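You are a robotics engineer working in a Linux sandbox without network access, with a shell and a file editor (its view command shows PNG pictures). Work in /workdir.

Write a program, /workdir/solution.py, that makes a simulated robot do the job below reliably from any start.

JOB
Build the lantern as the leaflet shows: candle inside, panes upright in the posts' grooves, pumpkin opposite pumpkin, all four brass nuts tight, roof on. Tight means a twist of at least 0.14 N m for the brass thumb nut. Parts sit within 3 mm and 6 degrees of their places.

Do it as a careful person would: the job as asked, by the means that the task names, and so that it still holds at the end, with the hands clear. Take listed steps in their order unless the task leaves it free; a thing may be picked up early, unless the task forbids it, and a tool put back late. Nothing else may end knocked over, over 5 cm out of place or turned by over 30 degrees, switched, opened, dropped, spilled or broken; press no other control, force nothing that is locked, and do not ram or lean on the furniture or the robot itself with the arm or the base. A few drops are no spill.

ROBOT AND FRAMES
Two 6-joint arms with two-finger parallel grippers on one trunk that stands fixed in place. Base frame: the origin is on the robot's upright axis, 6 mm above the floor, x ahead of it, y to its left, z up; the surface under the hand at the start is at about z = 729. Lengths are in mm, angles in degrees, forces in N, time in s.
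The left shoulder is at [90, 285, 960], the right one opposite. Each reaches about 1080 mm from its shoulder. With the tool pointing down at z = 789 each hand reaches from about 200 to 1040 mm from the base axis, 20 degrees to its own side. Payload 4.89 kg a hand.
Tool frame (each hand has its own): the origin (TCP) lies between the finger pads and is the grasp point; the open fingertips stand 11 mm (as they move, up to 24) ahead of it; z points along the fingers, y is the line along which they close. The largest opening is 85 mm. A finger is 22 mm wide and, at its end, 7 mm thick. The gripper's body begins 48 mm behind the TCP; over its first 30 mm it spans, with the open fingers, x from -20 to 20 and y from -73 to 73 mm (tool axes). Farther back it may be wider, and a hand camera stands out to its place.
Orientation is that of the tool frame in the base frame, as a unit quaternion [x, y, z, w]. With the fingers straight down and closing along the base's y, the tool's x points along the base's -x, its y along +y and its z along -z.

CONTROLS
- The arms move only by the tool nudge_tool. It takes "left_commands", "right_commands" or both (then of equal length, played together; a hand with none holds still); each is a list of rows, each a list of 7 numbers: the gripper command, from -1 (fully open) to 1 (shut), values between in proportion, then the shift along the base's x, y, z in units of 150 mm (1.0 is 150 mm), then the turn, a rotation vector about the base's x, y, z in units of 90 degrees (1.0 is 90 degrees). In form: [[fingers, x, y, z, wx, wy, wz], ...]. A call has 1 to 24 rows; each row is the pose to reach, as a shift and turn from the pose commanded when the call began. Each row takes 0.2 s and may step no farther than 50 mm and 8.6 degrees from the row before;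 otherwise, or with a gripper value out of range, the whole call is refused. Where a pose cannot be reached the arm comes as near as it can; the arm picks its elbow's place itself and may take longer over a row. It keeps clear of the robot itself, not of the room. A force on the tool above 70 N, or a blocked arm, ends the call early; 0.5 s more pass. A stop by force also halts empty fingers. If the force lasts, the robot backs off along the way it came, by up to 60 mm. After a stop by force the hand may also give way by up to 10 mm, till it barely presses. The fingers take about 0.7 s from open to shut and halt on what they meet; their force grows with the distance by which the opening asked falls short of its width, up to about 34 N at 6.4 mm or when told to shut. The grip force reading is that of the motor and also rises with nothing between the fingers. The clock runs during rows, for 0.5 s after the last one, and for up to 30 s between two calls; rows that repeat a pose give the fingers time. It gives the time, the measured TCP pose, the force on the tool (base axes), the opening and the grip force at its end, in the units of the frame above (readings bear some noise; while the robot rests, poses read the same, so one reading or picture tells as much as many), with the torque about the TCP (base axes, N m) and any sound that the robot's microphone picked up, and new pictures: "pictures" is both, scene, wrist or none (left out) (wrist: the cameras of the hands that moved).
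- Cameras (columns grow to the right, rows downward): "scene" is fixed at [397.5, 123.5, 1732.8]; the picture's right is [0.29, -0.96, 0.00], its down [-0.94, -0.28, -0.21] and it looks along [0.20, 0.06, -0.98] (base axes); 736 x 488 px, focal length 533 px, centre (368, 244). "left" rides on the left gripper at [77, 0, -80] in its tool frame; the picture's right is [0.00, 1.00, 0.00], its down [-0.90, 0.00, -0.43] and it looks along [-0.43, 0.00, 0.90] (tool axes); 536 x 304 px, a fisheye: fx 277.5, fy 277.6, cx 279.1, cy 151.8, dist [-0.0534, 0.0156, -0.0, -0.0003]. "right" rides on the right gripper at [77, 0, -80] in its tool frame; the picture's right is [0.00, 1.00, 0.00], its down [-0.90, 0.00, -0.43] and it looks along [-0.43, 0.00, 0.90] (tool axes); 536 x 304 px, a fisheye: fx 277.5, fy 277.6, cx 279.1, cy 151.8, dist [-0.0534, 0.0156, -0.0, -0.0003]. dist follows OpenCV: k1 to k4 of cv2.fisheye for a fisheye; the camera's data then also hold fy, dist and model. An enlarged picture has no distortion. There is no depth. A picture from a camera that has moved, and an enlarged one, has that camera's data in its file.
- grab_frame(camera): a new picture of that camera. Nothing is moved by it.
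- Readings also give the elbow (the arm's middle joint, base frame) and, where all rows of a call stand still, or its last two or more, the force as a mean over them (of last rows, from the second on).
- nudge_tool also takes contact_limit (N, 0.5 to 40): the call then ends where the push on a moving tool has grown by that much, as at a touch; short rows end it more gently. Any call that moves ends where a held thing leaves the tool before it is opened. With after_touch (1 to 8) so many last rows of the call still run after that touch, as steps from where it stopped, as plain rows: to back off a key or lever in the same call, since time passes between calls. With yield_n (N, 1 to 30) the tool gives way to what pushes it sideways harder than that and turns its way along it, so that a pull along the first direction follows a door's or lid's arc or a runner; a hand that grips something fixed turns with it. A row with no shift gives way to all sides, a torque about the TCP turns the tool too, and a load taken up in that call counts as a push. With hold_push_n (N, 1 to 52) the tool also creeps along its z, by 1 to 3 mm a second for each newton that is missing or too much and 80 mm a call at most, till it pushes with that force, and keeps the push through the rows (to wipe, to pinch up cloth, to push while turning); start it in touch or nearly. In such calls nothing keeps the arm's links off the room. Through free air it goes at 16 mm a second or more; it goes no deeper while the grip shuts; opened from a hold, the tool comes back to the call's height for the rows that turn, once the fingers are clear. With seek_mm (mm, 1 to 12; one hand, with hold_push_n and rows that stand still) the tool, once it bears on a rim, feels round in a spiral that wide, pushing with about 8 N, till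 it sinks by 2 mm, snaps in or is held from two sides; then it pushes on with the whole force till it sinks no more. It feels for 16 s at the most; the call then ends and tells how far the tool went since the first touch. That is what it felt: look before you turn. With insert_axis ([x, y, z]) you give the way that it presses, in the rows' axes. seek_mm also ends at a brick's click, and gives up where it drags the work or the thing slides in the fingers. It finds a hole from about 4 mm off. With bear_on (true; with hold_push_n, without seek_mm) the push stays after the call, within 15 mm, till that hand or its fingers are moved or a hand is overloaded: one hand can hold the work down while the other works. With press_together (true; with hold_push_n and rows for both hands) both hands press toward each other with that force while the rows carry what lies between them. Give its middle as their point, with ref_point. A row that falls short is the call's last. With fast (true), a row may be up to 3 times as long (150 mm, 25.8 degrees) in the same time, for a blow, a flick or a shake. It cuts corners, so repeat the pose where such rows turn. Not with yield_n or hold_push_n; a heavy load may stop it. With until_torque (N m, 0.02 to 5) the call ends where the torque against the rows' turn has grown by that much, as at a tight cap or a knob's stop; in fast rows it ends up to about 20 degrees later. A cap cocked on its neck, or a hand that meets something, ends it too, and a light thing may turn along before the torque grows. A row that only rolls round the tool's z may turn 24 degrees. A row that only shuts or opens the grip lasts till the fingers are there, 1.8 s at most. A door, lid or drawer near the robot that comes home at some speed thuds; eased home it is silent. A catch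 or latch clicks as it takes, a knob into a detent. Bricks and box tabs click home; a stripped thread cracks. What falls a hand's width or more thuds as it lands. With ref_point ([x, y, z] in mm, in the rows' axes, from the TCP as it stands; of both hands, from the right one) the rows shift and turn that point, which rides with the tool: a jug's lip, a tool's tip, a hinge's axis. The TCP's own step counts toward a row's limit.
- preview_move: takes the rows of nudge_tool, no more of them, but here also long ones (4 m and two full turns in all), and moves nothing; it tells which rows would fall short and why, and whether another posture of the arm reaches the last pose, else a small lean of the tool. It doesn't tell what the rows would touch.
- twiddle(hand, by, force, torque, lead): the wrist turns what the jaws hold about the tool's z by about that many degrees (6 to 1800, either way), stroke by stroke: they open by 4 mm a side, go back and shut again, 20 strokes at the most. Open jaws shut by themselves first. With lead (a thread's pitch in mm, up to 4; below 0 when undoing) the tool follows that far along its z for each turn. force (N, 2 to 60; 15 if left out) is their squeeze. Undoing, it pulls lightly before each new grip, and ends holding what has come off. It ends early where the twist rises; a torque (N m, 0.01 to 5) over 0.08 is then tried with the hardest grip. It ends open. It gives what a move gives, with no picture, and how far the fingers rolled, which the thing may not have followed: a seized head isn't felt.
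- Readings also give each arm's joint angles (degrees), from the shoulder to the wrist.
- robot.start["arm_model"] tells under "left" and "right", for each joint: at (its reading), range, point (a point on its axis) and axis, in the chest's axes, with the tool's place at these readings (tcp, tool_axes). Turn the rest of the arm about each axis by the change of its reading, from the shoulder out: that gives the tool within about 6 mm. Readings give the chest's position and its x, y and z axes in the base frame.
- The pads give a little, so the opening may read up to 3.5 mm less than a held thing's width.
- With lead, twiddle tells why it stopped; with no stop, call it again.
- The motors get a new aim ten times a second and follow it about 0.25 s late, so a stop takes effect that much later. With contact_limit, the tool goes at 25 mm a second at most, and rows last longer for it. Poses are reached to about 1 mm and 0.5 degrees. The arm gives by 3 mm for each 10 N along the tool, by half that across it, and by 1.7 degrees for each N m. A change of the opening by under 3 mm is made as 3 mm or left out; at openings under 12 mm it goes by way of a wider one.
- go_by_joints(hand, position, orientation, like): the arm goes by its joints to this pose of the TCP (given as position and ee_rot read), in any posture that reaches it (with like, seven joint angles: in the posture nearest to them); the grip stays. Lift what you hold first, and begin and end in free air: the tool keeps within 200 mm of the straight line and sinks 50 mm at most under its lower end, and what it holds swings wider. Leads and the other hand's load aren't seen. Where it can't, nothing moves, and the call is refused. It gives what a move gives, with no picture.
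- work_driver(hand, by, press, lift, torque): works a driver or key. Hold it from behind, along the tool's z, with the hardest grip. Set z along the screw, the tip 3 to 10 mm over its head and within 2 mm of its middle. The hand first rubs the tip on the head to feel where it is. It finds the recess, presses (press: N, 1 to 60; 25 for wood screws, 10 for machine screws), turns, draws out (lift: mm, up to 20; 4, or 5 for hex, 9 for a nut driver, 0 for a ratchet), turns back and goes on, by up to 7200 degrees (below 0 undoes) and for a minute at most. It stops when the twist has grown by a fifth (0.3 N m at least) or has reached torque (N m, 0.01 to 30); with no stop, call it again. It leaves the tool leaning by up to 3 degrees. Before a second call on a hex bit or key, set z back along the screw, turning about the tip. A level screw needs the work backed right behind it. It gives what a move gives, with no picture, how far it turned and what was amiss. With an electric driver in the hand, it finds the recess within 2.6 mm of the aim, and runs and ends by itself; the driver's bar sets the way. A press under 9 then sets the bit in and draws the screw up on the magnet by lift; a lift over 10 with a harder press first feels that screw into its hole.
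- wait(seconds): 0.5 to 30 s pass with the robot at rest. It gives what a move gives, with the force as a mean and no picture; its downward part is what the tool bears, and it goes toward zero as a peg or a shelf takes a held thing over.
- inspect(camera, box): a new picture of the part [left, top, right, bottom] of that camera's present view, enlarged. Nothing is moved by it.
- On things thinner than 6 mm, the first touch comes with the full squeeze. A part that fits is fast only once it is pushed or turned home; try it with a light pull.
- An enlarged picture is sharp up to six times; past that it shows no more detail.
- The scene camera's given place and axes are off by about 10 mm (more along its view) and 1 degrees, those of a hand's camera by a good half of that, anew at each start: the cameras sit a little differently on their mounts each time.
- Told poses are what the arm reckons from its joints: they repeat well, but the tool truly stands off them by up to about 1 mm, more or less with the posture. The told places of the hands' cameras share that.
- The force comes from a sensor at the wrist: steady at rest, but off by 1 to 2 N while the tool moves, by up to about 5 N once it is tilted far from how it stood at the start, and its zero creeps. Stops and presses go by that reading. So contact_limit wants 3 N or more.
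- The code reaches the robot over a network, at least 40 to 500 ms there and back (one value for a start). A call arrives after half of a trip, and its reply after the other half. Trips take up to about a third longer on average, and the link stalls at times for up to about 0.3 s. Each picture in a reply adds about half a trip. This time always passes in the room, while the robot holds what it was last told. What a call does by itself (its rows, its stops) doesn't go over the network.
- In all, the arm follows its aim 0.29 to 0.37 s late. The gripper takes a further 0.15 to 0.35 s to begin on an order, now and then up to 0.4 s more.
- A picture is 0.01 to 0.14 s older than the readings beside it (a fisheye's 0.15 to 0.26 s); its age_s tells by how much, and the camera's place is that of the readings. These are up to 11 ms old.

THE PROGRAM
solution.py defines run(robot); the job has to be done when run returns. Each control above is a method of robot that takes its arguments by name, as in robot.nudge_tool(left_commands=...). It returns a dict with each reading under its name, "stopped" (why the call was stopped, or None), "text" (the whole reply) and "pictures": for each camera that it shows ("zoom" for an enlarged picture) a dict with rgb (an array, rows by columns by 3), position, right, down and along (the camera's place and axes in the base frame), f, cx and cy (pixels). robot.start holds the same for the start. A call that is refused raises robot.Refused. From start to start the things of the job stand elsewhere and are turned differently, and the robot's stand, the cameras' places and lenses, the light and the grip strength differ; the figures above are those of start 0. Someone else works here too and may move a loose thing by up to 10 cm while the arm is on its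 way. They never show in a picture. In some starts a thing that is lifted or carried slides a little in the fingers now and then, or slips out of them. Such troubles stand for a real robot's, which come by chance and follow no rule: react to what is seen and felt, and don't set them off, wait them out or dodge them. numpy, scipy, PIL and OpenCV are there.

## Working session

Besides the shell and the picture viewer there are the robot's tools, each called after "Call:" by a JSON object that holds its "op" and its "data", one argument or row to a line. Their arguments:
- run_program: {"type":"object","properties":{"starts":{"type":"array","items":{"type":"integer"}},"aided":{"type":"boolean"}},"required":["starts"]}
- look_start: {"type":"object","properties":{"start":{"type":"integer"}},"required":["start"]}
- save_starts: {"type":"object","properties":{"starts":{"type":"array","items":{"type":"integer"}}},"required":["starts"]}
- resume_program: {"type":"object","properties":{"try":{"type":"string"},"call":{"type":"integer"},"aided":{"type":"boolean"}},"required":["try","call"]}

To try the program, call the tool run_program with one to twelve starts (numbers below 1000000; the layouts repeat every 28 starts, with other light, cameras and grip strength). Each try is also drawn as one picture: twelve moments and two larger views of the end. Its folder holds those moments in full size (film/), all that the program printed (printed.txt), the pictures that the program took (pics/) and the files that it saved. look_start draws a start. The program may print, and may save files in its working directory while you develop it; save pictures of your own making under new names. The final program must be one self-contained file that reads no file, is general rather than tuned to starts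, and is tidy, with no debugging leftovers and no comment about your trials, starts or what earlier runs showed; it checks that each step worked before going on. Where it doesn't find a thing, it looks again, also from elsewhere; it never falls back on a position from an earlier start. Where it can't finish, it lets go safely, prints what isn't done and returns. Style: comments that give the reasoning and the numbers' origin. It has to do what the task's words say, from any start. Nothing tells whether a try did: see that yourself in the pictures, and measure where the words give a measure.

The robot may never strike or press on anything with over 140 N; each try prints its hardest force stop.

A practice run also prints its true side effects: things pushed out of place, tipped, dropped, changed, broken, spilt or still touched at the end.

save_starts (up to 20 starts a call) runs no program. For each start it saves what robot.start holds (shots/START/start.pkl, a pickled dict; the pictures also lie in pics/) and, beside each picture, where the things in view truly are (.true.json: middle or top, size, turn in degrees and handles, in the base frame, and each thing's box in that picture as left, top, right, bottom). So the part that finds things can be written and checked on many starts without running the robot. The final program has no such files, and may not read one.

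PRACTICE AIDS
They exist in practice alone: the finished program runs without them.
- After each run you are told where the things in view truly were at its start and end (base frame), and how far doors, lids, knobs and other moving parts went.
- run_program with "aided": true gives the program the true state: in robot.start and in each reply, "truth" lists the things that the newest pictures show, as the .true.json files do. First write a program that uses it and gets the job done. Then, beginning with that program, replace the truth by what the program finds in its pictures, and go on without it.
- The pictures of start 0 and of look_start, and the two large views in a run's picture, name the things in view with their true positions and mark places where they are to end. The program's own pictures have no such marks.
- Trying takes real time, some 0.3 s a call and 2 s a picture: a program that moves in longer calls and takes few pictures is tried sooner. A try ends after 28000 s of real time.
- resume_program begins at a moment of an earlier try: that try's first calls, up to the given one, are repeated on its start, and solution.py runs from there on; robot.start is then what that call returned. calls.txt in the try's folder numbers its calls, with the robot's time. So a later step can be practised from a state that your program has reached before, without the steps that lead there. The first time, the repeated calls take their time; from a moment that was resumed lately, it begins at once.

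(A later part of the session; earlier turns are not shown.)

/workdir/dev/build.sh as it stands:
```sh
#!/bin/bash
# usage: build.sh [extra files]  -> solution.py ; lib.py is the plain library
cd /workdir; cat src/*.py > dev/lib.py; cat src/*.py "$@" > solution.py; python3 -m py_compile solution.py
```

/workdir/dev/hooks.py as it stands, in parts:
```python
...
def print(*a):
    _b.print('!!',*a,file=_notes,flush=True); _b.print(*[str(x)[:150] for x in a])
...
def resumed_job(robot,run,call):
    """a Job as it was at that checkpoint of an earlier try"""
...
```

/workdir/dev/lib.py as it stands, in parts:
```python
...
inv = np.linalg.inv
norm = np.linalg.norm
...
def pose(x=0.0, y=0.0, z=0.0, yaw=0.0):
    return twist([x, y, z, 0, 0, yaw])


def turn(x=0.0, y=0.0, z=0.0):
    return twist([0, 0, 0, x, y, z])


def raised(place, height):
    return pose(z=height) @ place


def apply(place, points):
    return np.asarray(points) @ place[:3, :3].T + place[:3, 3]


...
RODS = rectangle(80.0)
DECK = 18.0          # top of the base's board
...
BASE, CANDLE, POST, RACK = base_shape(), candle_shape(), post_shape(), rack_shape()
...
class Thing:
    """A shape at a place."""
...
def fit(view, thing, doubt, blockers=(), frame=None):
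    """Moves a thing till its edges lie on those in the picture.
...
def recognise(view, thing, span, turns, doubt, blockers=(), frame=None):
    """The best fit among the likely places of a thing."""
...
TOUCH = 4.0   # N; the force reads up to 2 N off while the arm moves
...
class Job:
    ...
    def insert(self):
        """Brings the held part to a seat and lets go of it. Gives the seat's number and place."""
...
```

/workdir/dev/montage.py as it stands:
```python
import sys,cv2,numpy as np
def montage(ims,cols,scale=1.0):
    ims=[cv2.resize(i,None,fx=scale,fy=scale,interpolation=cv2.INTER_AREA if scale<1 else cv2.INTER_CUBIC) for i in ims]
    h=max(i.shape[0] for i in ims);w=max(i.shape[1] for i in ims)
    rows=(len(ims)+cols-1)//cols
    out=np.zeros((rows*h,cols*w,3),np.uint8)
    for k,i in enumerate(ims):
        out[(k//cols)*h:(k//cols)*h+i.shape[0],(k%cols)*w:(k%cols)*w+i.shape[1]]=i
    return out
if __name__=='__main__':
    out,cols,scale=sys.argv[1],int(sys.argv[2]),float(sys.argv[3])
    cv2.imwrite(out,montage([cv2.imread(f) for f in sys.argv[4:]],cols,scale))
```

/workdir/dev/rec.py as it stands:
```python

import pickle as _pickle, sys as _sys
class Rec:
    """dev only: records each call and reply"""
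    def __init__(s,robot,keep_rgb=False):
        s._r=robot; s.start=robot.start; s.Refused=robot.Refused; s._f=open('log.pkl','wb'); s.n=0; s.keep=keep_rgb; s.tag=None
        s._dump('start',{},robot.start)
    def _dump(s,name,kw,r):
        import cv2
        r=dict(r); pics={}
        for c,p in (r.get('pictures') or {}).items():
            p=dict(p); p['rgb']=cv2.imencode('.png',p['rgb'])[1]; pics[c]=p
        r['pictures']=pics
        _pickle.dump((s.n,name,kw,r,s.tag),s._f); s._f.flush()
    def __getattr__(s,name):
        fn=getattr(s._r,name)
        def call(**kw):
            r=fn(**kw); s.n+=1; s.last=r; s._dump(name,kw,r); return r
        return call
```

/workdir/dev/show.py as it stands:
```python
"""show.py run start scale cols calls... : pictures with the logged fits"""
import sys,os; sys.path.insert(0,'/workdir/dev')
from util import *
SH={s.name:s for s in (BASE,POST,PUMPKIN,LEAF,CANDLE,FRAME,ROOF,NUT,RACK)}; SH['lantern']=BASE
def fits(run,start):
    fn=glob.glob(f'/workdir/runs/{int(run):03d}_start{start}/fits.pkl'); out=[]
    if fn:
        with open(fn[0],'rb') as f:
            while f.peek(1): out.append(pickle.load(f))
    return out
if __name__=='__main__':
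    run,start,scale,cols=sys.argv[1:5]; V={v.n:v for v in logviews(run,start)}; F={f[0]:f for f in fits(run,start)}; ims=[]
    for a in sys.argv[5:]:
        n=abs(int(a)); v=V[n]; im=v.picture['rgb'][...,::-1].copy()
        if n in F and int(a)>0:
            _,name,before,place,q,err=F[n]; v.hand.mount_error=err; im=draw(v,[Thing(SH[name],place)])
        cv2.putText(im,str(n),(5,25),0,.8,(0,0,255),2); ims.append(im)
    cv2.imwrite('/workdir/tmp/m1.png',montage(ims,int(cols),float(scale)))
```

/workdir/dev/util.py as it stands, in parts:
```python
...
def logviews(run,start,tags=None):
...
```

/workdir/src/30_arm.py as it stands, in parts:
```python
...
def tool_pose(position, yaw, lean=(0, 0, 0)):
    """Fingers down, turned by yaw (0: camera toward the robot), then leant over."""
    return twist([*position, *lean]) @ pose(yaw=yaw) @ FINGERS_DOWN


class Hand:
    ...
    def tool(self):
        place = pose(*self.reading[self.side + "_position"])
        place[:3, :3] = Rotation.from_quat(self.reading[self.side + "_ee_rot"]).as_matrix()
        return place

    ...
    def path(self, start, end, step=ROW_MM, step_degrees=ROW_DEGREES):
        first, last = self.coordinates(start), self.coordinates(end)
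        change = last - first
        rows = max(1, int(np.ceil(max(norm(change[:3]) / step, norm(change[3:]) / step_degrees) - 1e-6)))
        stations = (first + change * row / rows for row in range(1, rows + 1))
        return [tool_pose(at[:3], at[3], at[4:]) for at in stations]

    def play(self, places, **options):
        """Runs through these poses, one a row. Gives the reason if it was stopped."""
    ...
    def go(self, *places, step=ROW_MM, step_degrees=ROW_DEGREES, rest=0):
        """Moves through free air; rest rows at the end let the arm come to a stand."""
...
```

View /workdir/tmp/m1.png

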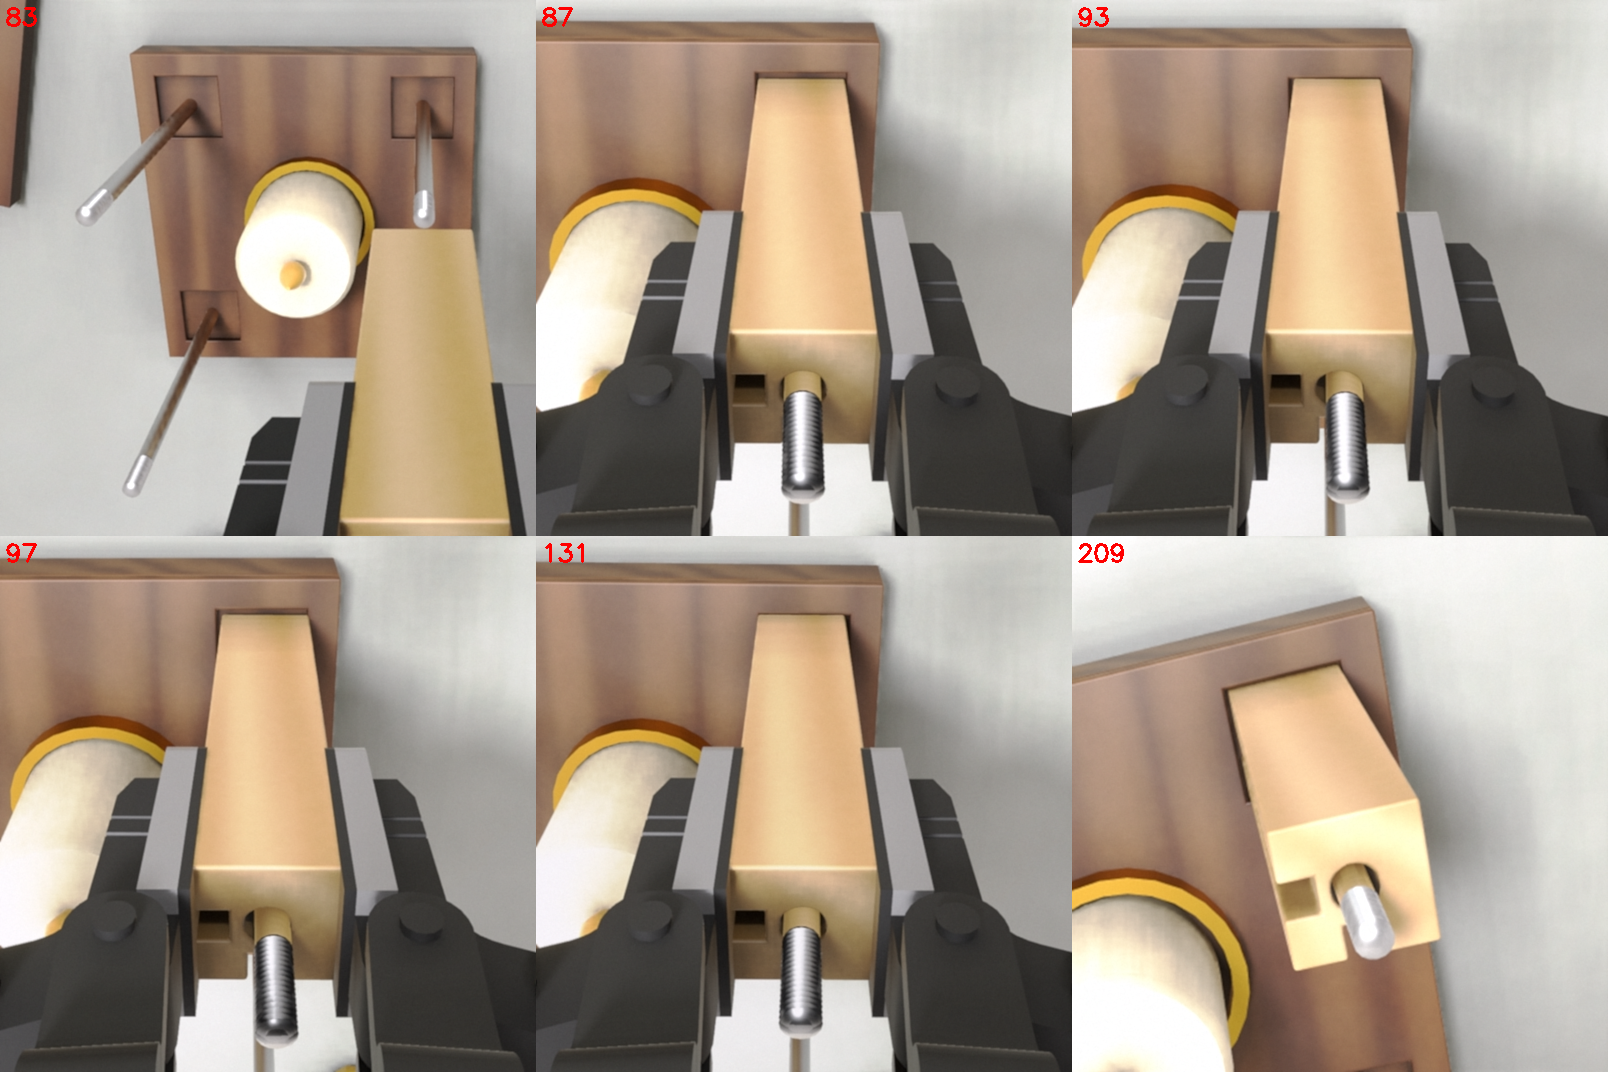

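```bash
cd /workdir && python3 dev/digest.py 20 5 | cut -c1-330; python3 dev/digest.py 20 10 | cut -c1-330;  python3 dev/digest.py 20 16 | cut -c1-330;  python3 dev/digest.py 20 17 | cut -c1-330
```

```text
== 020_start5
 lantern?.87 calibrated 13 [-1.31 0.12 4.28 -0.34 0.70 -0.56] [659.53 116.42 737.13 0.00 0.00 -1.91]
53 candle?.85/.80 L v-1 sits.65/0.21
74 post?.91/.73 L v-0 sits.80/0.86
97 post?.92/.90 L v3 v-0 sits.86/0.99
122 post?.93/.85 L v-0 sits.86/0.89
143 post?.91/.82 L v3 v3 v3 v3 v3 v3 v3 v3 v3 L v0 sits.86/0.84
219 pumpkin?.96/.76 L v-1 sits.89/0.71
239 pumpkin?.96/.76 L v-1 sits.99/0.61
258 leaf?.96/.83 L v-1 sits.96/0.82
282 leaf?.95/.83 L v-0 sits.90/0.59
303 frame?.89/.89 L v1 sits.88/0.89
325 nut?.85/.87 ag.02 !!nut: the nut is not as it was seen
331 nut?.00/.00 nut?.77/.85 calibrated 11 [-4.00 -1.56 3.61 0.13 0.26 0.26] [667.67 -250.61 736.84 0.00 0.00 -17.96] L v0
399 nut?.87/.92 L v1 gap0.01 tw[.00 .12 .14 .15 .11 .03 .06] tw[-.03 .09 .13 .13 .14 .07 .04] tw[.15 .18 .14 .08 .07 .08 .15] tw[.10 .06 .09 .12 .17 .18 .14] sits.92/0.62
469 nut?.84/.91 L v1 sits.80/0.51
491 nut?.85/.86 L v4 v4 v1 sits.89/0.54
524 nut?.82/.87 L lan.48(-0.40 -0.11 0.31) v0 sits.93/0.69
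549 roof?.89/.98 L lan.49(0.07 0.00 -0.24) v5 v5 v0 lan.50(-0.13 0.06 0.24) sits.95/0.16
== 020_start10
 lantern?.87 calibrated 13 [-1.67 -2.52 -3.70 0.28 0.71 0.40] [666.08 222.61 742.48 0.00 0.00 4.23]
53 candle?.84/.77 L v-0 sits.65/0.20
73 post?.89/.59 L v3 v3 v3 v3 v3 v3 v3 v3 v3 L v3 v3 v3 v3 v3 v3 v3 v3 v3 v3 v3 L v0 sits.84/0.75
204 post?.88/.82 L v3 v3 v3 v3 v3 v3 v3 v3 v3 L v3 v3 v3 v2 v3 v3 v3 v3 v3 v3 v3 L v-0 sits.87/0.95
338 post?.91/.63 L v1 sits.86/0.77
360 post?.90/.81 L v-0 sits.84/0.83
383 pumpkin?.82/.76 L v-0 sits.87/0.69
405 pumpkin?.96/.76 L v0 sits.96/0.56
426 leaf?.94/.83 L v-0 sits.97/0.00
449 leaf?.93/.83 L v-0 sits.90/1.00
470 frame?.97/.95 L v1 sits.86/0.87
492 nut?.90/.84 L v1 gap0.02 tw[-.01 .11 .15 .18 .19 .14 .10] tw[-.01 .05 .11 .13 .19 .23] sits.90/0.59
545 nut?.92/.79 calibrated 10 [2.86 8.16 4.12 0.19 -0.29 0.07] [803.32 -100.66 743.20 0.00 0.00 -6.62] L v0
584 nut?.88/.93 L v0 sits.81/0.49
608 nut?.82/.86 L lan.51(-0.65 0.11 0.18) v1 sits.87/0.66
631 nut?.87/.77 L v5 v4 v5 v1 lan.49(0.04 -1.13 0.25) sits.84/0.57
670 roof?.78/.00 L v1 lan.44(0.23 -0.01 -0.10) sits.93/0.16
== 020_start16
 lantern?.78 calibrated 12 [-5.97 -0.69 -6.10 -0.00 -0.11 0.62] [473.99 265.51 743.79 0.00 0.00 47.61]
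51 candle?.77/.75 ag.74 L v0 sits.54/0.50
73 post?.86/.78 L v95 v95 v95 v-1 sits.90/0.65
112 post?.83/.72 L v0 sits.89/0.75
133 post?.89/.65 L v3 v3 v3 v3 v3 v3 v3 v3 v3 L v-0 sits.86/0.69
208 post?.90/.83 L v3 v3 v3 v3 v0 sits.90/0.67
255 pumpkin?.93/.76 ag.71 L v-0 sits.99/0.58
275 pumpkin?.93/.76 ag.69 L v-1 sits.93/1.00
294 leaf?.93/.84 ag.70 L v-0 sits.99/0.76
313 leaf?.92/.82 ag.71 L v-0 sits.99/0.86(2.14 -0.12 -0.02)
332 frame?.93/.90 L v1 sits.83/0.93
354 nut?.82/.90 L v1 gap0.02 tw[-.01 .18 .22 .28] sits.91/0.68
397 nut?.86/.84 L v1 sits.88/0.63
418 nut?.91/.83 L v1 sits.84/0.52
438 nut?.91/.85 ag.03 !!nut: the nut is not as it was seen
444 nut?.06/.00 nut?.93/.76 calibrated 10 [-0.68 1.75 2.78 -0.09 -0.21 -0.24] [810.48 -92.74 743.27 0.00 0.00 0.66] L v-0
509 nut?.87/.88 L v1 sits.80/0.74
536 roof?.81/.00 ag.62 L lan.51(0.03 0.12 0.08) v0 sits.87/0.76
== 020_start17
 lantern?.88 calibrated 12 [1.90 2.15 0.40 0.34 -0.00 0.20] [559.66 150.85 725.32 0.00 0.00 32.34]
51 candle?.77/.81 L v-0 sits.64/0.31
73 post?.92/.69 L v3 v3 v3 v3 v3 v3 v3 v3 v3 L v3 v3 v3 v3 v3 v0 sits.85/0.75
174 post?.84/.78 L v96 v96 v3 v3 v3 v3 v3 v3 v3 v3 v3 v3 L v-0 sits.84/0.97
270 post?.84/.35 post?.88/.89 SLID(q0.81 -1.38 3.64) v3 v3 v3 v3 s(.69 2.43) v3 v3 v3 v3 v3 L v-0 sits.89/0.48
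370 post?.87/.57 L v-0 sits.89/0.74
394 pumpkin?.96/.77 ag.79 L v-0 sits.98/0.42
419 pumpkin?.91/.77 L v-0 sits.92/1.00
439 leaf?.94/.83 L v1 sits.99/0.67
461 leaf?.88/.83 ag.76 L v-0 sits.97/0.83
483 frame?.96/.94 L v1 sits.83/0.93
507 nut?.83/.89 SLID(q0.83 -1.98 2.97) v0 gap0.01 tw[.01 .15 .10 .18 .13 .14 .07] tw[.00 .06 .12 .16 .18 .16 .09] tw[.16 .19 .22] sits.86/0.49
562 nut?.91/.84 L v1 sits.93/0.65
582 nut?.85/.85 L v-1 sits.95/0.59
604 nut?.90/.85 L v1 sits.84/0.64
624 roof?.76/.92 calibrated 10 [-1.70 0.46 4.99 -0.10 0.07 -0.30] [801.46 -95.26 725.65 0.00 0.00 41.88] ag.67 L v0
660 roof?.72/.00 L lan.37(0.20 -0.25 -0.42) lan.36(0.31 -0.45 -0.52) lantern?.55 lantern?.24 lantern?.32 lantern?.52 lantern?.37 lantern?.54 lantern?.29 lantern?.30 !!roof: the lantern's base is not to be seen L v0
777 roof?.69/.00 L lan.38(0.46 -0.61 -0.55) lan.38(0.46 -0.61 -0.55) lantern?.51 lantern?.23 lantern?.31 lantern?.50 lantern?.34 lantern?.54 lantern?.31 lantern?.26 !!roof: the lantern's base is not to be seen SLID(q0.8 -1.26 1.96) v-0 !!GAVE UP the lantern's base is not to be seen
```

```bash
cd /workdir
cat > tmp/x.py <<'E'
def run(robot):
    now=robot.start
    job=resumed_job(robot,'020_start6',71); hand=job.left
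    hand.reading=now; hand.opening=0; hand.aim=hand.tool
    centre=tool_pose((429.6,-131.3,837.8),13.7)
    rng=np.random.default_rng(0)
    def down(place,start):
        hand.play([raised(place,h) for h in np.arange(start-1,-4,-1)],contact_limit=TOUCH)
        return hand.tool[2,3]-837.8
    for k in range(24):
        hand.go(raised(hand.aim,8-(hand.aim[2,3]-837.8)))
        a=rng.uniform(0,360); d=pose(yaw=a)[:3,0]; t=rng.normal(0,.35,2)
        foot=pose(*centre[:2,3],centre[2,3]-82)
        base=foot@turn(*t)@inv(foot)@centre
        place=pose(*1.1*d)@base
        hand.go(pose(*-1.1*d)@raised(base,7),raised(place,6),rest=1)
        h=down(place,6)
        if h<2: job.note(k,'in',h); continue
        z=hand.aim[2,3]-837.8
        press=(0.7,1.3)[k%2]; mode=(k//2)%2
        at=lambda x,y: pose(x,y,h-press)@place
        if mode==0: pts=[(0,0),(0,0),(.8,0),(1.6,0),(.8,0),(0,0),(-.8,0),(-1.6,0),(-.8,0),(0,0),(0,.8),(0,1.6),(0,.8),(0,0),(0,-.8),(0,-1.6),(0,-.8),(0,0)]
        else: pts=[(0,0),(0,0)]+[(r*np.cos(w),r*np.sin(w)) for r,w in zip(np.linspace(.5,1.6,16),np.arange(16)*.8)]+[(.6,0),(0,0)]
        s=hand.play([at(*p) for p in pts])
        f=hand.force; h1=hand.tool[2,3]-837.8
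        h2=down(place,h-press)
        job.note(k,'mode',mode,'press',press,'tilt',t,'caught',h,z,'after',h1,f,s,'then',h2)
E
dev/build.sh dev/rec.py dev/hooks.py tmp/x.py
```

```text
(no output)
```

Call:
{"op": "resume_program", "data": {
  "try": "020_start6",
  "call": 86
}}

```text
start 6: the program ran to its end; ended at 363 s after 108 calls; force stops 0; side effects: lantern post0 is still touched; picture: runs/021_start6/film.png
truly, at the start (base frame, mm): lantern base middle [478.0, -160.0, 804.0], turned -166.0 degrees; grooved post middle [661.0, 271.0, 786.0], turned -62.0 degrees; grooved post middle [628.0, 438.0, 786.0], turned -20.0 degrees; grooved post middle [710.0, 304.0, 786.0], turned -110.0 degrees; grooved post middle [582.0, 434.0, 786.0], turned 157.0 degrees; pumpkin pane middle [573.0, 148.0, 790.0], turned -62.0 degrees; leaf pane middle [534.0, 127.0, 790.0], turned -62.0 degrees; pumpkin pane middle [611.0, 169.0, 790.0], turned -62.0 degrees; leaf pane middle [650.0, 190.0, 790.0], turned -62.0 degrees; battery candle middle [597.0, -202.0, 772.0], turned -130.0 degrees; lantern frame middle [448.0, -323.0, 746.0], turned 179.0 degrees; lantern roof middle [685.0, -164.0, 762.0], turned -34.0 degrees; brass thumb nut middle [874.0, -182.0, 751.0], turned 104.0 degrees; brass thumb nut middle [757.0, -251.0, 751.0], turned 111.0 degrees; brass thumb nut middle [722.0, -13.0, 751.0], turned 32.0 degrees; brass thumb nut middle [593.0, -56.0, 751.0], turned -149.0 degrees
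truly, at the end (base frame, mm): lantern base middle [478.0, -160.0, 804.0], turned -167.0 degrees; grooved post middle [430.0, -131.0, 801.0], turned -76.0 degrees; grooved post middle [628.0, 438.0, 786.0], turned -20.0 degrees; grooved post middle [710.0, 304.0, 786.0], turned -110.0 degrees; grooved post middle [582.0, 434.0, 786.0], turned 157.0 degrees; pumpkin pane middle [573.0, 148.0, 790.0], turned -62.0 degrees; leaf pane middle [534.0, 127.0, 790.0], turned -62.0 degrees; pumpkin pane middle [611.0, 169.0, 790.0], turned -62.0 degrees; leaf pane middle [650.0, 190.0, 790.0], turned -62.0 degrees; battery candle middle [479.0, -161.0, 789.0], turned -134.0 degrees; lantern frame middle [448.0, -323.0, 746.0], turned 179.0 degrees; lantern roof middle [685.0, -164.0, 762.0], turned -34.0 degrees; brass thumb nut middle [874.0, -182.0, 751.0], turned 104.0 degrees; brass thumb nut middle [757.0, -251.0, 751.0], turned 111.0 degrees; brass thumb nut middle [722.0, -13.0, 751.0], turned 32.0 degrees; brass thumb nut middle [593.0, -56.0, 751.0], turned -149.0 degrees
```

```bash
cd /workdir && cat runs/021*/notes.txt
```

```text
5 0 mode 0 press 0.70 tilt [-0.05 0.22] caught 3.20 3.20 after 3.30 [0.10 0.80 2.10] None then 3.30
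8 1 in 0.10
11 2 in 0.20
14 3 in 0.30
19 4 mode 0 press 0.70 tilt [-0.08 -0.44] caught 3.20 3.20 after 2.30 [-0.10 1.40 -0.50] None then 0.10
24 5 mode 0 press 1.30 tilt [-0.19 -0.11] caught 3.40 3.40 after 3.40 [-0.70 -0.70 2.40] None then 3.40
29 6 mode 1 press 0.70 tilt [0.36 -0.04] caught 3.00 3.00 after 2.90 [0.60 -0.70 2.40] None then 2.90
32 7 in 0.30
37 8 mode 0 press 0.70 tilt [0.03 -0.26] caught 3.30 3.30 after 3.10 [-1.00 0.40 2.20] None then 3.00
42 9 mode 0 press 1.30 tilt [-0.16 0.08] caught 3.20 3.20 after 1.60 [-1.10 0.80 -0.10] None then 0.10
47 10 mode 1 press 0.70 tilt [-0.07 -0.06] caught 3.30 3.30 after 2.20 [0.20 0.20 -0.40] None then 0.20
52 11 mode 1 press 1.30 tilt [0.08 0.12] caught 3.30 3.30 after 1.90 [0.10 -0.70 -0.50] None then 0.00
57 12 mode 0 press 0.70 tilt [-0.05 0.27] caught 3.20 3.20 after 3.20 [1.00 -0.50 3.00] None then 3.20
62 13 mode 0 press 1.30 tilt [-0.44 0.53] caught 3.30 3.30 after 2.00 [0.00 1.40 -0.20] None then 0.10
65 14 in 0.40
68 15 in 0.30
73 16 mode 0 press 0.70 tilt [0.46 0.13] caught 3.10 3.10 after 3.10 [0.60 -0.30 3.20] None then 3.10
78 17 mode 0 press 1.30 tilt [-0.00 0.23] caught 3.10 3.10 after 3.00 [-0.30 0.50 2.80] None then 3.00
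83 18 mode 1 press 0.70 tilt [0.14 0.15] caught 3.10 3.10 after 1.90 [1.10 -0.70 -1.00] None then 0.20
88 19 mode 1 press 1.30 tilt [-0.41 -0.23] caught 3.30 3.30 after 3.20 [0.50 -0.80 2.00] None then 3.20
93 20 mode 0 press 0.70 tilt [-0.41 0.61] caught 3.40 3.40 after 3.20 [1.00 -0.60 -0.10] None then 3.20
98 21 mode 0 press 1.30 tilt [0.12 -0.09] caught 3.10 3.10 after 1.60 [0.90 -1.20 0.00] None then 0.20
103 22 mode 1 press 0.70 tilt [0.46 0.22] caught 3.00 3.00 after 3.00 [-0.40 -0.60 3.50] None then 3.00
108 23 mode 1 press 1.30 tilt [0.02 0.24] caught 3.00 3.00 after 1.80 [0.70 -0.40 -0.40] None then 0.10
```

```bash
cd /workdir && cat dev/load.py; cat > tmp/rim.py <<'E'
import sys; sys.path.insert(0,'/workdir/dev')
from util import *
from show import fits,SH
import re
out=[]
for start in map(int,sys.argv[1:]):
    V={v.n:v for v in logviews(20,start)}; F=fits(20,start)
    notes=open(f'runs/020_start{start}/notes.txt').read().split('\n')
    for l in notes:
        w=l.replace('[',' ').replace(']',' ').split()
        if len(w)>6 and w[1]=='lowered' and 2<float(w[6])<4 and int(w[0]) in V:
            n=int(w[0]); prev=[f for f in F if f[0]<n]
            lan=[f for f in prev if f[1] in('lantern','base')][-1]; part=[f for f in prev if f[1] not in('lantern','base')][-2]
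            if part[1]!='post': continue
            v=V[n]; v.hand.mount_error=lan[5]
            grip=inv(V[part[0]].tool)@part[3]
            post=Thing(POST,v.tool@grip); base=Thing(BASE,lan[3])
            candle=Thing(CANDLE,lan[3]@pose(z=DECK))
            q,bp=recognise(v,base,3,[0],(2,2,.02,.005,.005,.5),[post,candle])
            base.place=bp
            q2,pp=fit(v,post,(1,1,.1,.3,.3,.1),[base])
            foot=apply(inv(bp),post.place[:3,3]); rod=RODS[norm(RODS-foot[:2],axis=1).argmin()]
            R=(inv(v.tool)@bp)[:2,:2]
            f1=R@(foot[:2]-rod); f2=R@(apply(inv(bp),pp[:3,3])[:2]-rod); t2=R@(apply(inv(bp)@pp,[0,0,89])[:2]-rod)
            f0=R@(apply(inv(lan[3]),post.place[:3,3])[:2]-rod)
            print(start,n,f'{q:.2f} {q2:.2f}','old',f0,'new',f1,'both',f2,'top',t2,f'{foot[2]:.1f}')
E
python3 tmp/rim.py 6 10 | head -90
```

```text
import pickle,cv2,glob
def load(run,decode=True,start='*'):
    fn=glob.glob(f'/workdir/runs/{int(run):03d}_start{start}/log.pkl')[0]
    out=[]
    with open(fn,'rb') as f:
        while True:
            try: e=pickle.load(f)
            except Exception: break
            if decode:
                for p in e[3]['pictures'].values(): p['rgb']=cv2.imdecode(p['rgb'],1)
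            out.append(e)
    return out
6 87 0.91 0.80 old [-0.55 -0.16] new [-0.79 -0.05] both [-0.84  0.03] top [-0.53  0.21] 18.2
6 93 0.85 0.81 old [0.94 0.56] new [0.69 0.54] both [0.58 0.63] top [-0.08 -0.61] 18.4
6 97 0.89 0.82 old [-0.15  0.47] new [-0.62  0.66] both [-0.68  0.7 ] top [ 0.85 -0.66] 18.4
6 103 0.87 0.80 old [-0.31 -0.44] new [-0.69 -0.29] both [-0.75 -0.22] top [0.43 0.84] 18.5
6 107 0.90 0.81 old [ 0.62 -0.49] new [ 0.42 -0.84] both [ 0.35 -0.76] top [-0.7  0.7] 18.3
6 113 0.87 0.82 old [ 1.03 -0.06] new [0.36 0.68] both [0.28 0.75] top [-0.74 -0.61] 18.1
6 120 0.91 0.81 old [-0.5   0.74] new [-0.78  0.6 ] both [-0.82  0.67] top [ 0.55 -0.34] 18.2
6 124 0.92 0.80 old [-0.77 -0.74] new [-0.8  -0.86] both [-0.84 -0.78] top [0.89 0.65] 18.4
6 131 0.89 0.80 old [ 1.17 -0.87] new [ 0.74 -0.93] both [ 0.64 -0.84] top [-0.37  0.23] 18.2
6 142 0.91 0.81 old [-0.38  0.38] new [-0.5   0.42] both [-0.54  0.52] top [-0.23  0.59] 18.1
6 149 0.90 0.80 old [-0.38 -0.95] new [-0.59 -0.82] both [-0.62 -0.74] top [0.56 0.04] 18.4
6 153 0.91 0.80 old [ 0.74 -1.11] new [ 0.74 -0.98] both [ 0.65 -0.87] top [-0.35  0.19] 18.2
6 160 0.86 0.83 old [1.25 0.46] new [0.73 0.63] both [0.64 0.72] top [-0.51 -0.65] 18.3
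6 164 0.88 0.81 old [0.08 0.29] new [-0.69  0.69] both [-0.72  0.73] top [ 0.75 -0.66] 18.4
6 171 0.90 0.81 old [-1.1  -0.71] new [-0.84 -0.89] both [-0.86 -0.83] top [0.63 0.12] 18.3
6 177 0.87 0.81 old [ 0.33 -0.91] new [ 0.46 -0.93] both [ 0.4  -0.85] top [-0.53  0.56] 18.1
6 182 0.85 0.83 old [1.18 0.34] new [0.78 0.64] both [0.71 0.69] top [-0.5 -0.7] 18.3
6 187 0.87 0.80 old [0.09 0.35] new [-0.9   0.79] both [-0.9   0.76] top [ 0.04 -0.67] 18.4
6 191 0.89 0.81 old [-0.32 -0.79] new [-0.92 -0.69] both [-0.91 -0.69] top [0.49 0.66] 18.2
6 195 0.87 0.78 old [ 0.99 -1.12] new [ 0.49 -0.89] both [ 0.46 -0.86] top [-0.67  0.32] 18.3
6 225 0.86 0.63 old [-0.03  0.76] new [0.13 0.82] both [0.22 0.9 ] top [0.09 0.53] 18.5
6 229 0.81 0.63 old [0.54 1.07] new [0.77 0.97] both [0.65 1.06] top [-0.52 -0.64] 18.6
6 234 0.87 0.65 old [-0.9   1.28] new [-0.78  0.96] both [-0.64  0.99] top [ 0.56 -0.9 ] 18.5
6 238 0.86 0.63 old [-0.79 -0.  ] new [-0.77 -0.38] both [-0.63 -0.31] top [0.83 0.42] 18.5
6 244 0.81 0.62 old [ 0.5  -0.32] new [ 0.34 -0.51] both [ 0.29 -0.43] top [-0.85  0.57] 18.5
6 248 0.81 0.62 old [0.37 1.37] new [0.56 0.99] both [0.47 1.04] top [-0.63 -0.58] 18.5
6 253 0.86 0.64 old [-0.85  1.15] new [-0.85  0.95] both [-0.7   0.96] top [ 0.29 -0.94] 18.4
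6 257 0.87 0.63 old [-0.99 -0.13] new [-0.78 -0.45] both [-0.63 -0.38] top [0.78 0.5 ] 18.5
6 264 0.83 0.61 old [ 0.78 -0.35] new [ 0.72 -0.57] both [ 0.65 -0.48] top [-0.18 -0.11] 18.4
6 276 0.85 0.67 old [0.58 0.48] new [0.66 0.62] both [0.68 0.77] top [0.21 0.43] 18.7
6 280 0.86 0.67 old [-0.38 -0.65] new [-0.66 -0.46] both [-0.59 -0.33] top [0.74 0.66] 18.6
6 285 0.82 0.68 old [ 1.02 -0.16] new [ 0.89 -0.3 ] both [ 0.93 -0.14] top [-0.28  0.37] 18.6
6 289 0.82 0.68 old [1.14 1.1 ] new [0.89 0.85] both [0.93 0.96] top [-0.45 -0.58] 18.7
6 295 0.89 0.69 old [-0.15  0.89] new [-0.36  0.82] both [-0.27  0.9 ] top [ 0.78 -0.37] 18.7
6 300 0.86 0.68 old [-0.56 -0.39] new [-0.64 -0.76] both [-0.56 -0.62] top [0.79 0.66] 18.7
6 304 0.84 0.68 old [ 1.14 -0.31] new [ 0.92 -0.53] both [ 0.96 -0.35] top [-0.72  0.6 ] 18.7
6 311 0.81 0.68 old [0.92 0.81] new [0.57 0.44] both [0.6  0.56] top [-0.78 -0.76] 18.7
6 315 0.87 0.68 old [-0.02  1.09] new [-0.44  0.69] both [-0.36  0.79] top [ 0.57 -0.85] 18.5
6 319 0.86 0.67 old [-0.38 -0.51] new [-0.66 -0.72] both [-0.56 -0.59] top [0.76 0.41] 18.7
6 323 0.81 0.68 old [ 1.25 -0.12] new [ 0.77 -0.56] both [ 0.81 -0.4 ] top [-0.77  0.51] 18.7
6 333 0.86 0.68 old [0.42 0.4 ] new [0.43 0.69] both [0.45 0.67] top [0.34 0.7 ] 19.1
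6 338 0.86 0.67 old [-0.22 -0.55] new [-0.44 -0.32] both [-0.37 -0.32] top [0.91 0.67] 18.9
6 342 0.87 0.68 old [ 1.13 -0.06] new [ 0.36 -0.66] both [ 0.32 -0.64] top [-0.66  0.65] 19.0
6 348 0.79 0.69 old [1.32 0.29] new [0.74 0.63] both [0.65 0.61] top [-0.78 -0.89] 18.9
6 354 0.89 0.70 old [0.06 0.53] new [-0.49  0.88] both [-0.41  0.85] top [ 0.54 -0.28] 19.0
6 358 0.86 0.68 old [ 0.05 -0.5 ] new [-0.47 -0.45] both [-0.4  -0.46] top [0.98 0.66] 19.0
6 365 0.85 0.67 old [ 1.27 -0.18] new [ 1.04 -0.59] both [ 0.95 -0.6 ] top [-0.41  0.22] 19.0
6 369 0.81 0.70 old [1.17 0.57] new [0.85 0.44] both [0.76 0.41] top [-0.52 -0.8 ] 18.8
6 373 0.88 0.69 old [0.06 1.12] new [-0.25  0.81] both [-0.17  0.77] top [ 0.84 -0.88] 18.9
6 379 0.90 0.67 old [ 0.14 -0.34] new [-0.38 -0.67] both [-0.29 -0.67] top [0.87 0.68] 19.1
6 386 0.80 0.69 old [ 1.26 -0.12] new [ 0.6  -0.64] both [ 0.56 -0.63] top [-0.61  0.32] 19.2
6 390 0.80 0.69 old [1.5  0.66] new [0.85 0.39] both [0.76 0.38] top [-0.73 -0.88] 18.9
6 395 0.87 0.70 old [0.28 1.2 ] new [-0.55  0.81] both [-0.47  0.79] top [ 0.2 -0.8] 19.0
6 399 0.89 0.67 old [ 0.25 -0.47] new [-0.47 -0.7 ] both [-0.39 -0.7 ] top [0.73 0.53] 19.1
6 403 0.81 0.69 old [ 1.4  -0.39] new [ 0.48 -0.32] both [ 0.41 -0.3 ] top [-0.84  0.64] 18.9
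6 435 0.84 0.73 old [0.28 0.66] new [0.25 0.7 ] both [0.31 0.76] top [0.08 0.35] 18.4
6 439 0.83 0.72 old [0.7  0.75] new [0.74 0.93] both [0.79 0.94] top [-0.49 -0.83] 18.4
6 445 0.85 0.72 old [-0.34  0.75] new [-0.62  0.93] both [-0.5   0.91] top [ 0.64 -0.51] 18.4
6 451 0.86 0.73 old [-0.36 -0.23] new [-0.8  -0.35] both [-0.68 -0.34] top [-0.    0.53] 18.4
6 457 0.82 0.74 old [ 0.75 -0.08] new [ 0.39 -0.61] both [ 0.43 -0.59] top [-1.18  0.61] 18.3
6 463 0.83 0.74 old [1.19 0.89] new [0.74 0.63] both [0.78 0.62] top [-0.78 -0.8 ] 18.3
6 469 0.88 0.73 old [-0.2   0.97] new [-0.69  0.83] both [-0.57  0.77] top [ 0.19 -0.87] 18.6
6 476 0.89 0.74 old [-0.38 -0.33] new [-0.7  -0.54] both [-0.58 -0.57] top [0.47 0.33] 18.5
6 483 0.81 0.73 old [ 0.66 -0.63] new [ 0.29 -0.65] both [ 0.35 -0.6 ] top [-1.16  0.6 ] 18.2
6 492 0.86 0.74 old [0.26 0.5 ] new [0.39 0.62] both [0.44 0.74] top [0.26 0.39] 18.5
6 498 0.87 0.74 old [ 0.14 -0.34] new [-0.15 -0.63] both [-0.03 -0.53] top [0.66 0.64] 18.6
6 502 0.86 0.75 old [1.11 0.04] new [ 0.78 -0.28] both [ 0.85 -0.18] top [-0.77  0.46] 18.4
6 507 0.84 0.74 old [0.86 1.2 ] new [0.68 0.82] both [0.74 0.91] top [-1.03 -0.53] 18.4
6 512 0.86 0.73 old [-0.17  0.74] new [-0.68  0.64] both [-0.53  0.69] top [ 0.51 -0.85] 18.5
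6 517 0.88 0.72 old [-0.07 -0.19] new [-0.64 -0.73] both [-0.46 -0.64] top [0.81 0.02] 18.9
6 524 0.81 0.74 old [ 0.91 -0.56] new [ 0.17 -0.75] both [ 0.26 -0.65] top [-1.04  0.32] 18.4
6 528 0.82 0.76 old [1.05 0.5 ] new [0.48 0.34] both [0.55 0.43] top [-1.07 -0.92] 18.4
6 532 0.88 0.74 old [0.07 0.66] new [-0.55  0.71] both [-0.37  0.76] top [ 0.33 -0.9 ] 18.4
6 539 0.88 0.74 old [-0.5  -0.96] new [-0.68 -0.75] both [-0.49 -0.67] top [0.55 0.42] 18.7
6 569 0.90 0.75 old [ 0.47 -0.09] new [0.55 0.03] both [0.47 0.13] top [0.44 0.03] 18.0
6 574 0.88 0.81 old [ 0.74 -0.9 ] new [ 0.73 -0.79] both [ 0.64 -0.64] top [-0.6   0.06] 18.2
6 578 0.91 0.73 old [1.02 0.71] new [0.7  0.73] both [0.63 0.84] top [-0.27 -0.77] 18.1
6 582 0.91 0.73 old [-0.4   0.12] new [-0.82  0.32] both [-0.83  0.4 ] top [ 0.73 -0.63] 18.2
6 588 0.92 0.78 old [ 0.01 -1.24] new [-0.59 -0.85] both [-0.59 -0.71] top [0.7  0.32] 18.2
6 593 0.88 0.72 old [ 1.03 -1.33] new [ 0.64 -0.9 ] both [ 0.56 -0.78] top [-0.51 -0.03] 18.0
6 599 0.89 0.75 old [1.08 0.27] new [0.6  0.68] both [0.54 0.82] top [-0.86 -0.71] 17.9
6 606 0.93 0.75 old [-0.47  0.1 ] new [-0.72  0.66] both [-0.72  0.79] top [ 0.53 -0.76] 17.9
6 612 0.91 0.82 old [-0.12 -0.77] new [-0.87 -0.26] both [-0.87 -0.08] top [0.69 0.54] 18.0
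6 623 0.90 0.84 old [0.2 0. ] new [-0.1   0.29] both [-0.1   0.37] top [-0.26 -0.19] 18.1
6 628 0.91 0.85 old [-0.42  0.61] new [-0.95  0.68] both [-0.97  0.73] top [ 0.13 -0.81] 18.2
6 633 0.92 0.85 old [ 0.27 -0.24] new [-0.68 -0.13] both [-0.7  -0.09] top [0.66 0.58] 17.8
6 637 0.86 0.81 old [ 1.24 -0.33] new [ 0.59 -0.3 ] both [ 0.53 -0.26] top [-0.43  0.7 ] 18.3
6 642 0.86 0.84 old [1.45 0.72] new [0.66 0.66] both [0.63 0.72] top [-0.66 -0.75] 18.2
6 646 0.91 0.84 old [0.4  0.54] new [-0.43  0.69] both [-0.36  0.74] top [ 0.57 -0.85] 18.0
6 651 0.91 0.86 old [ 0.18 -0.08] new [-0.66 -0.04] both [-0.6 -0. ] top [0.7  0.67] 17.9
```

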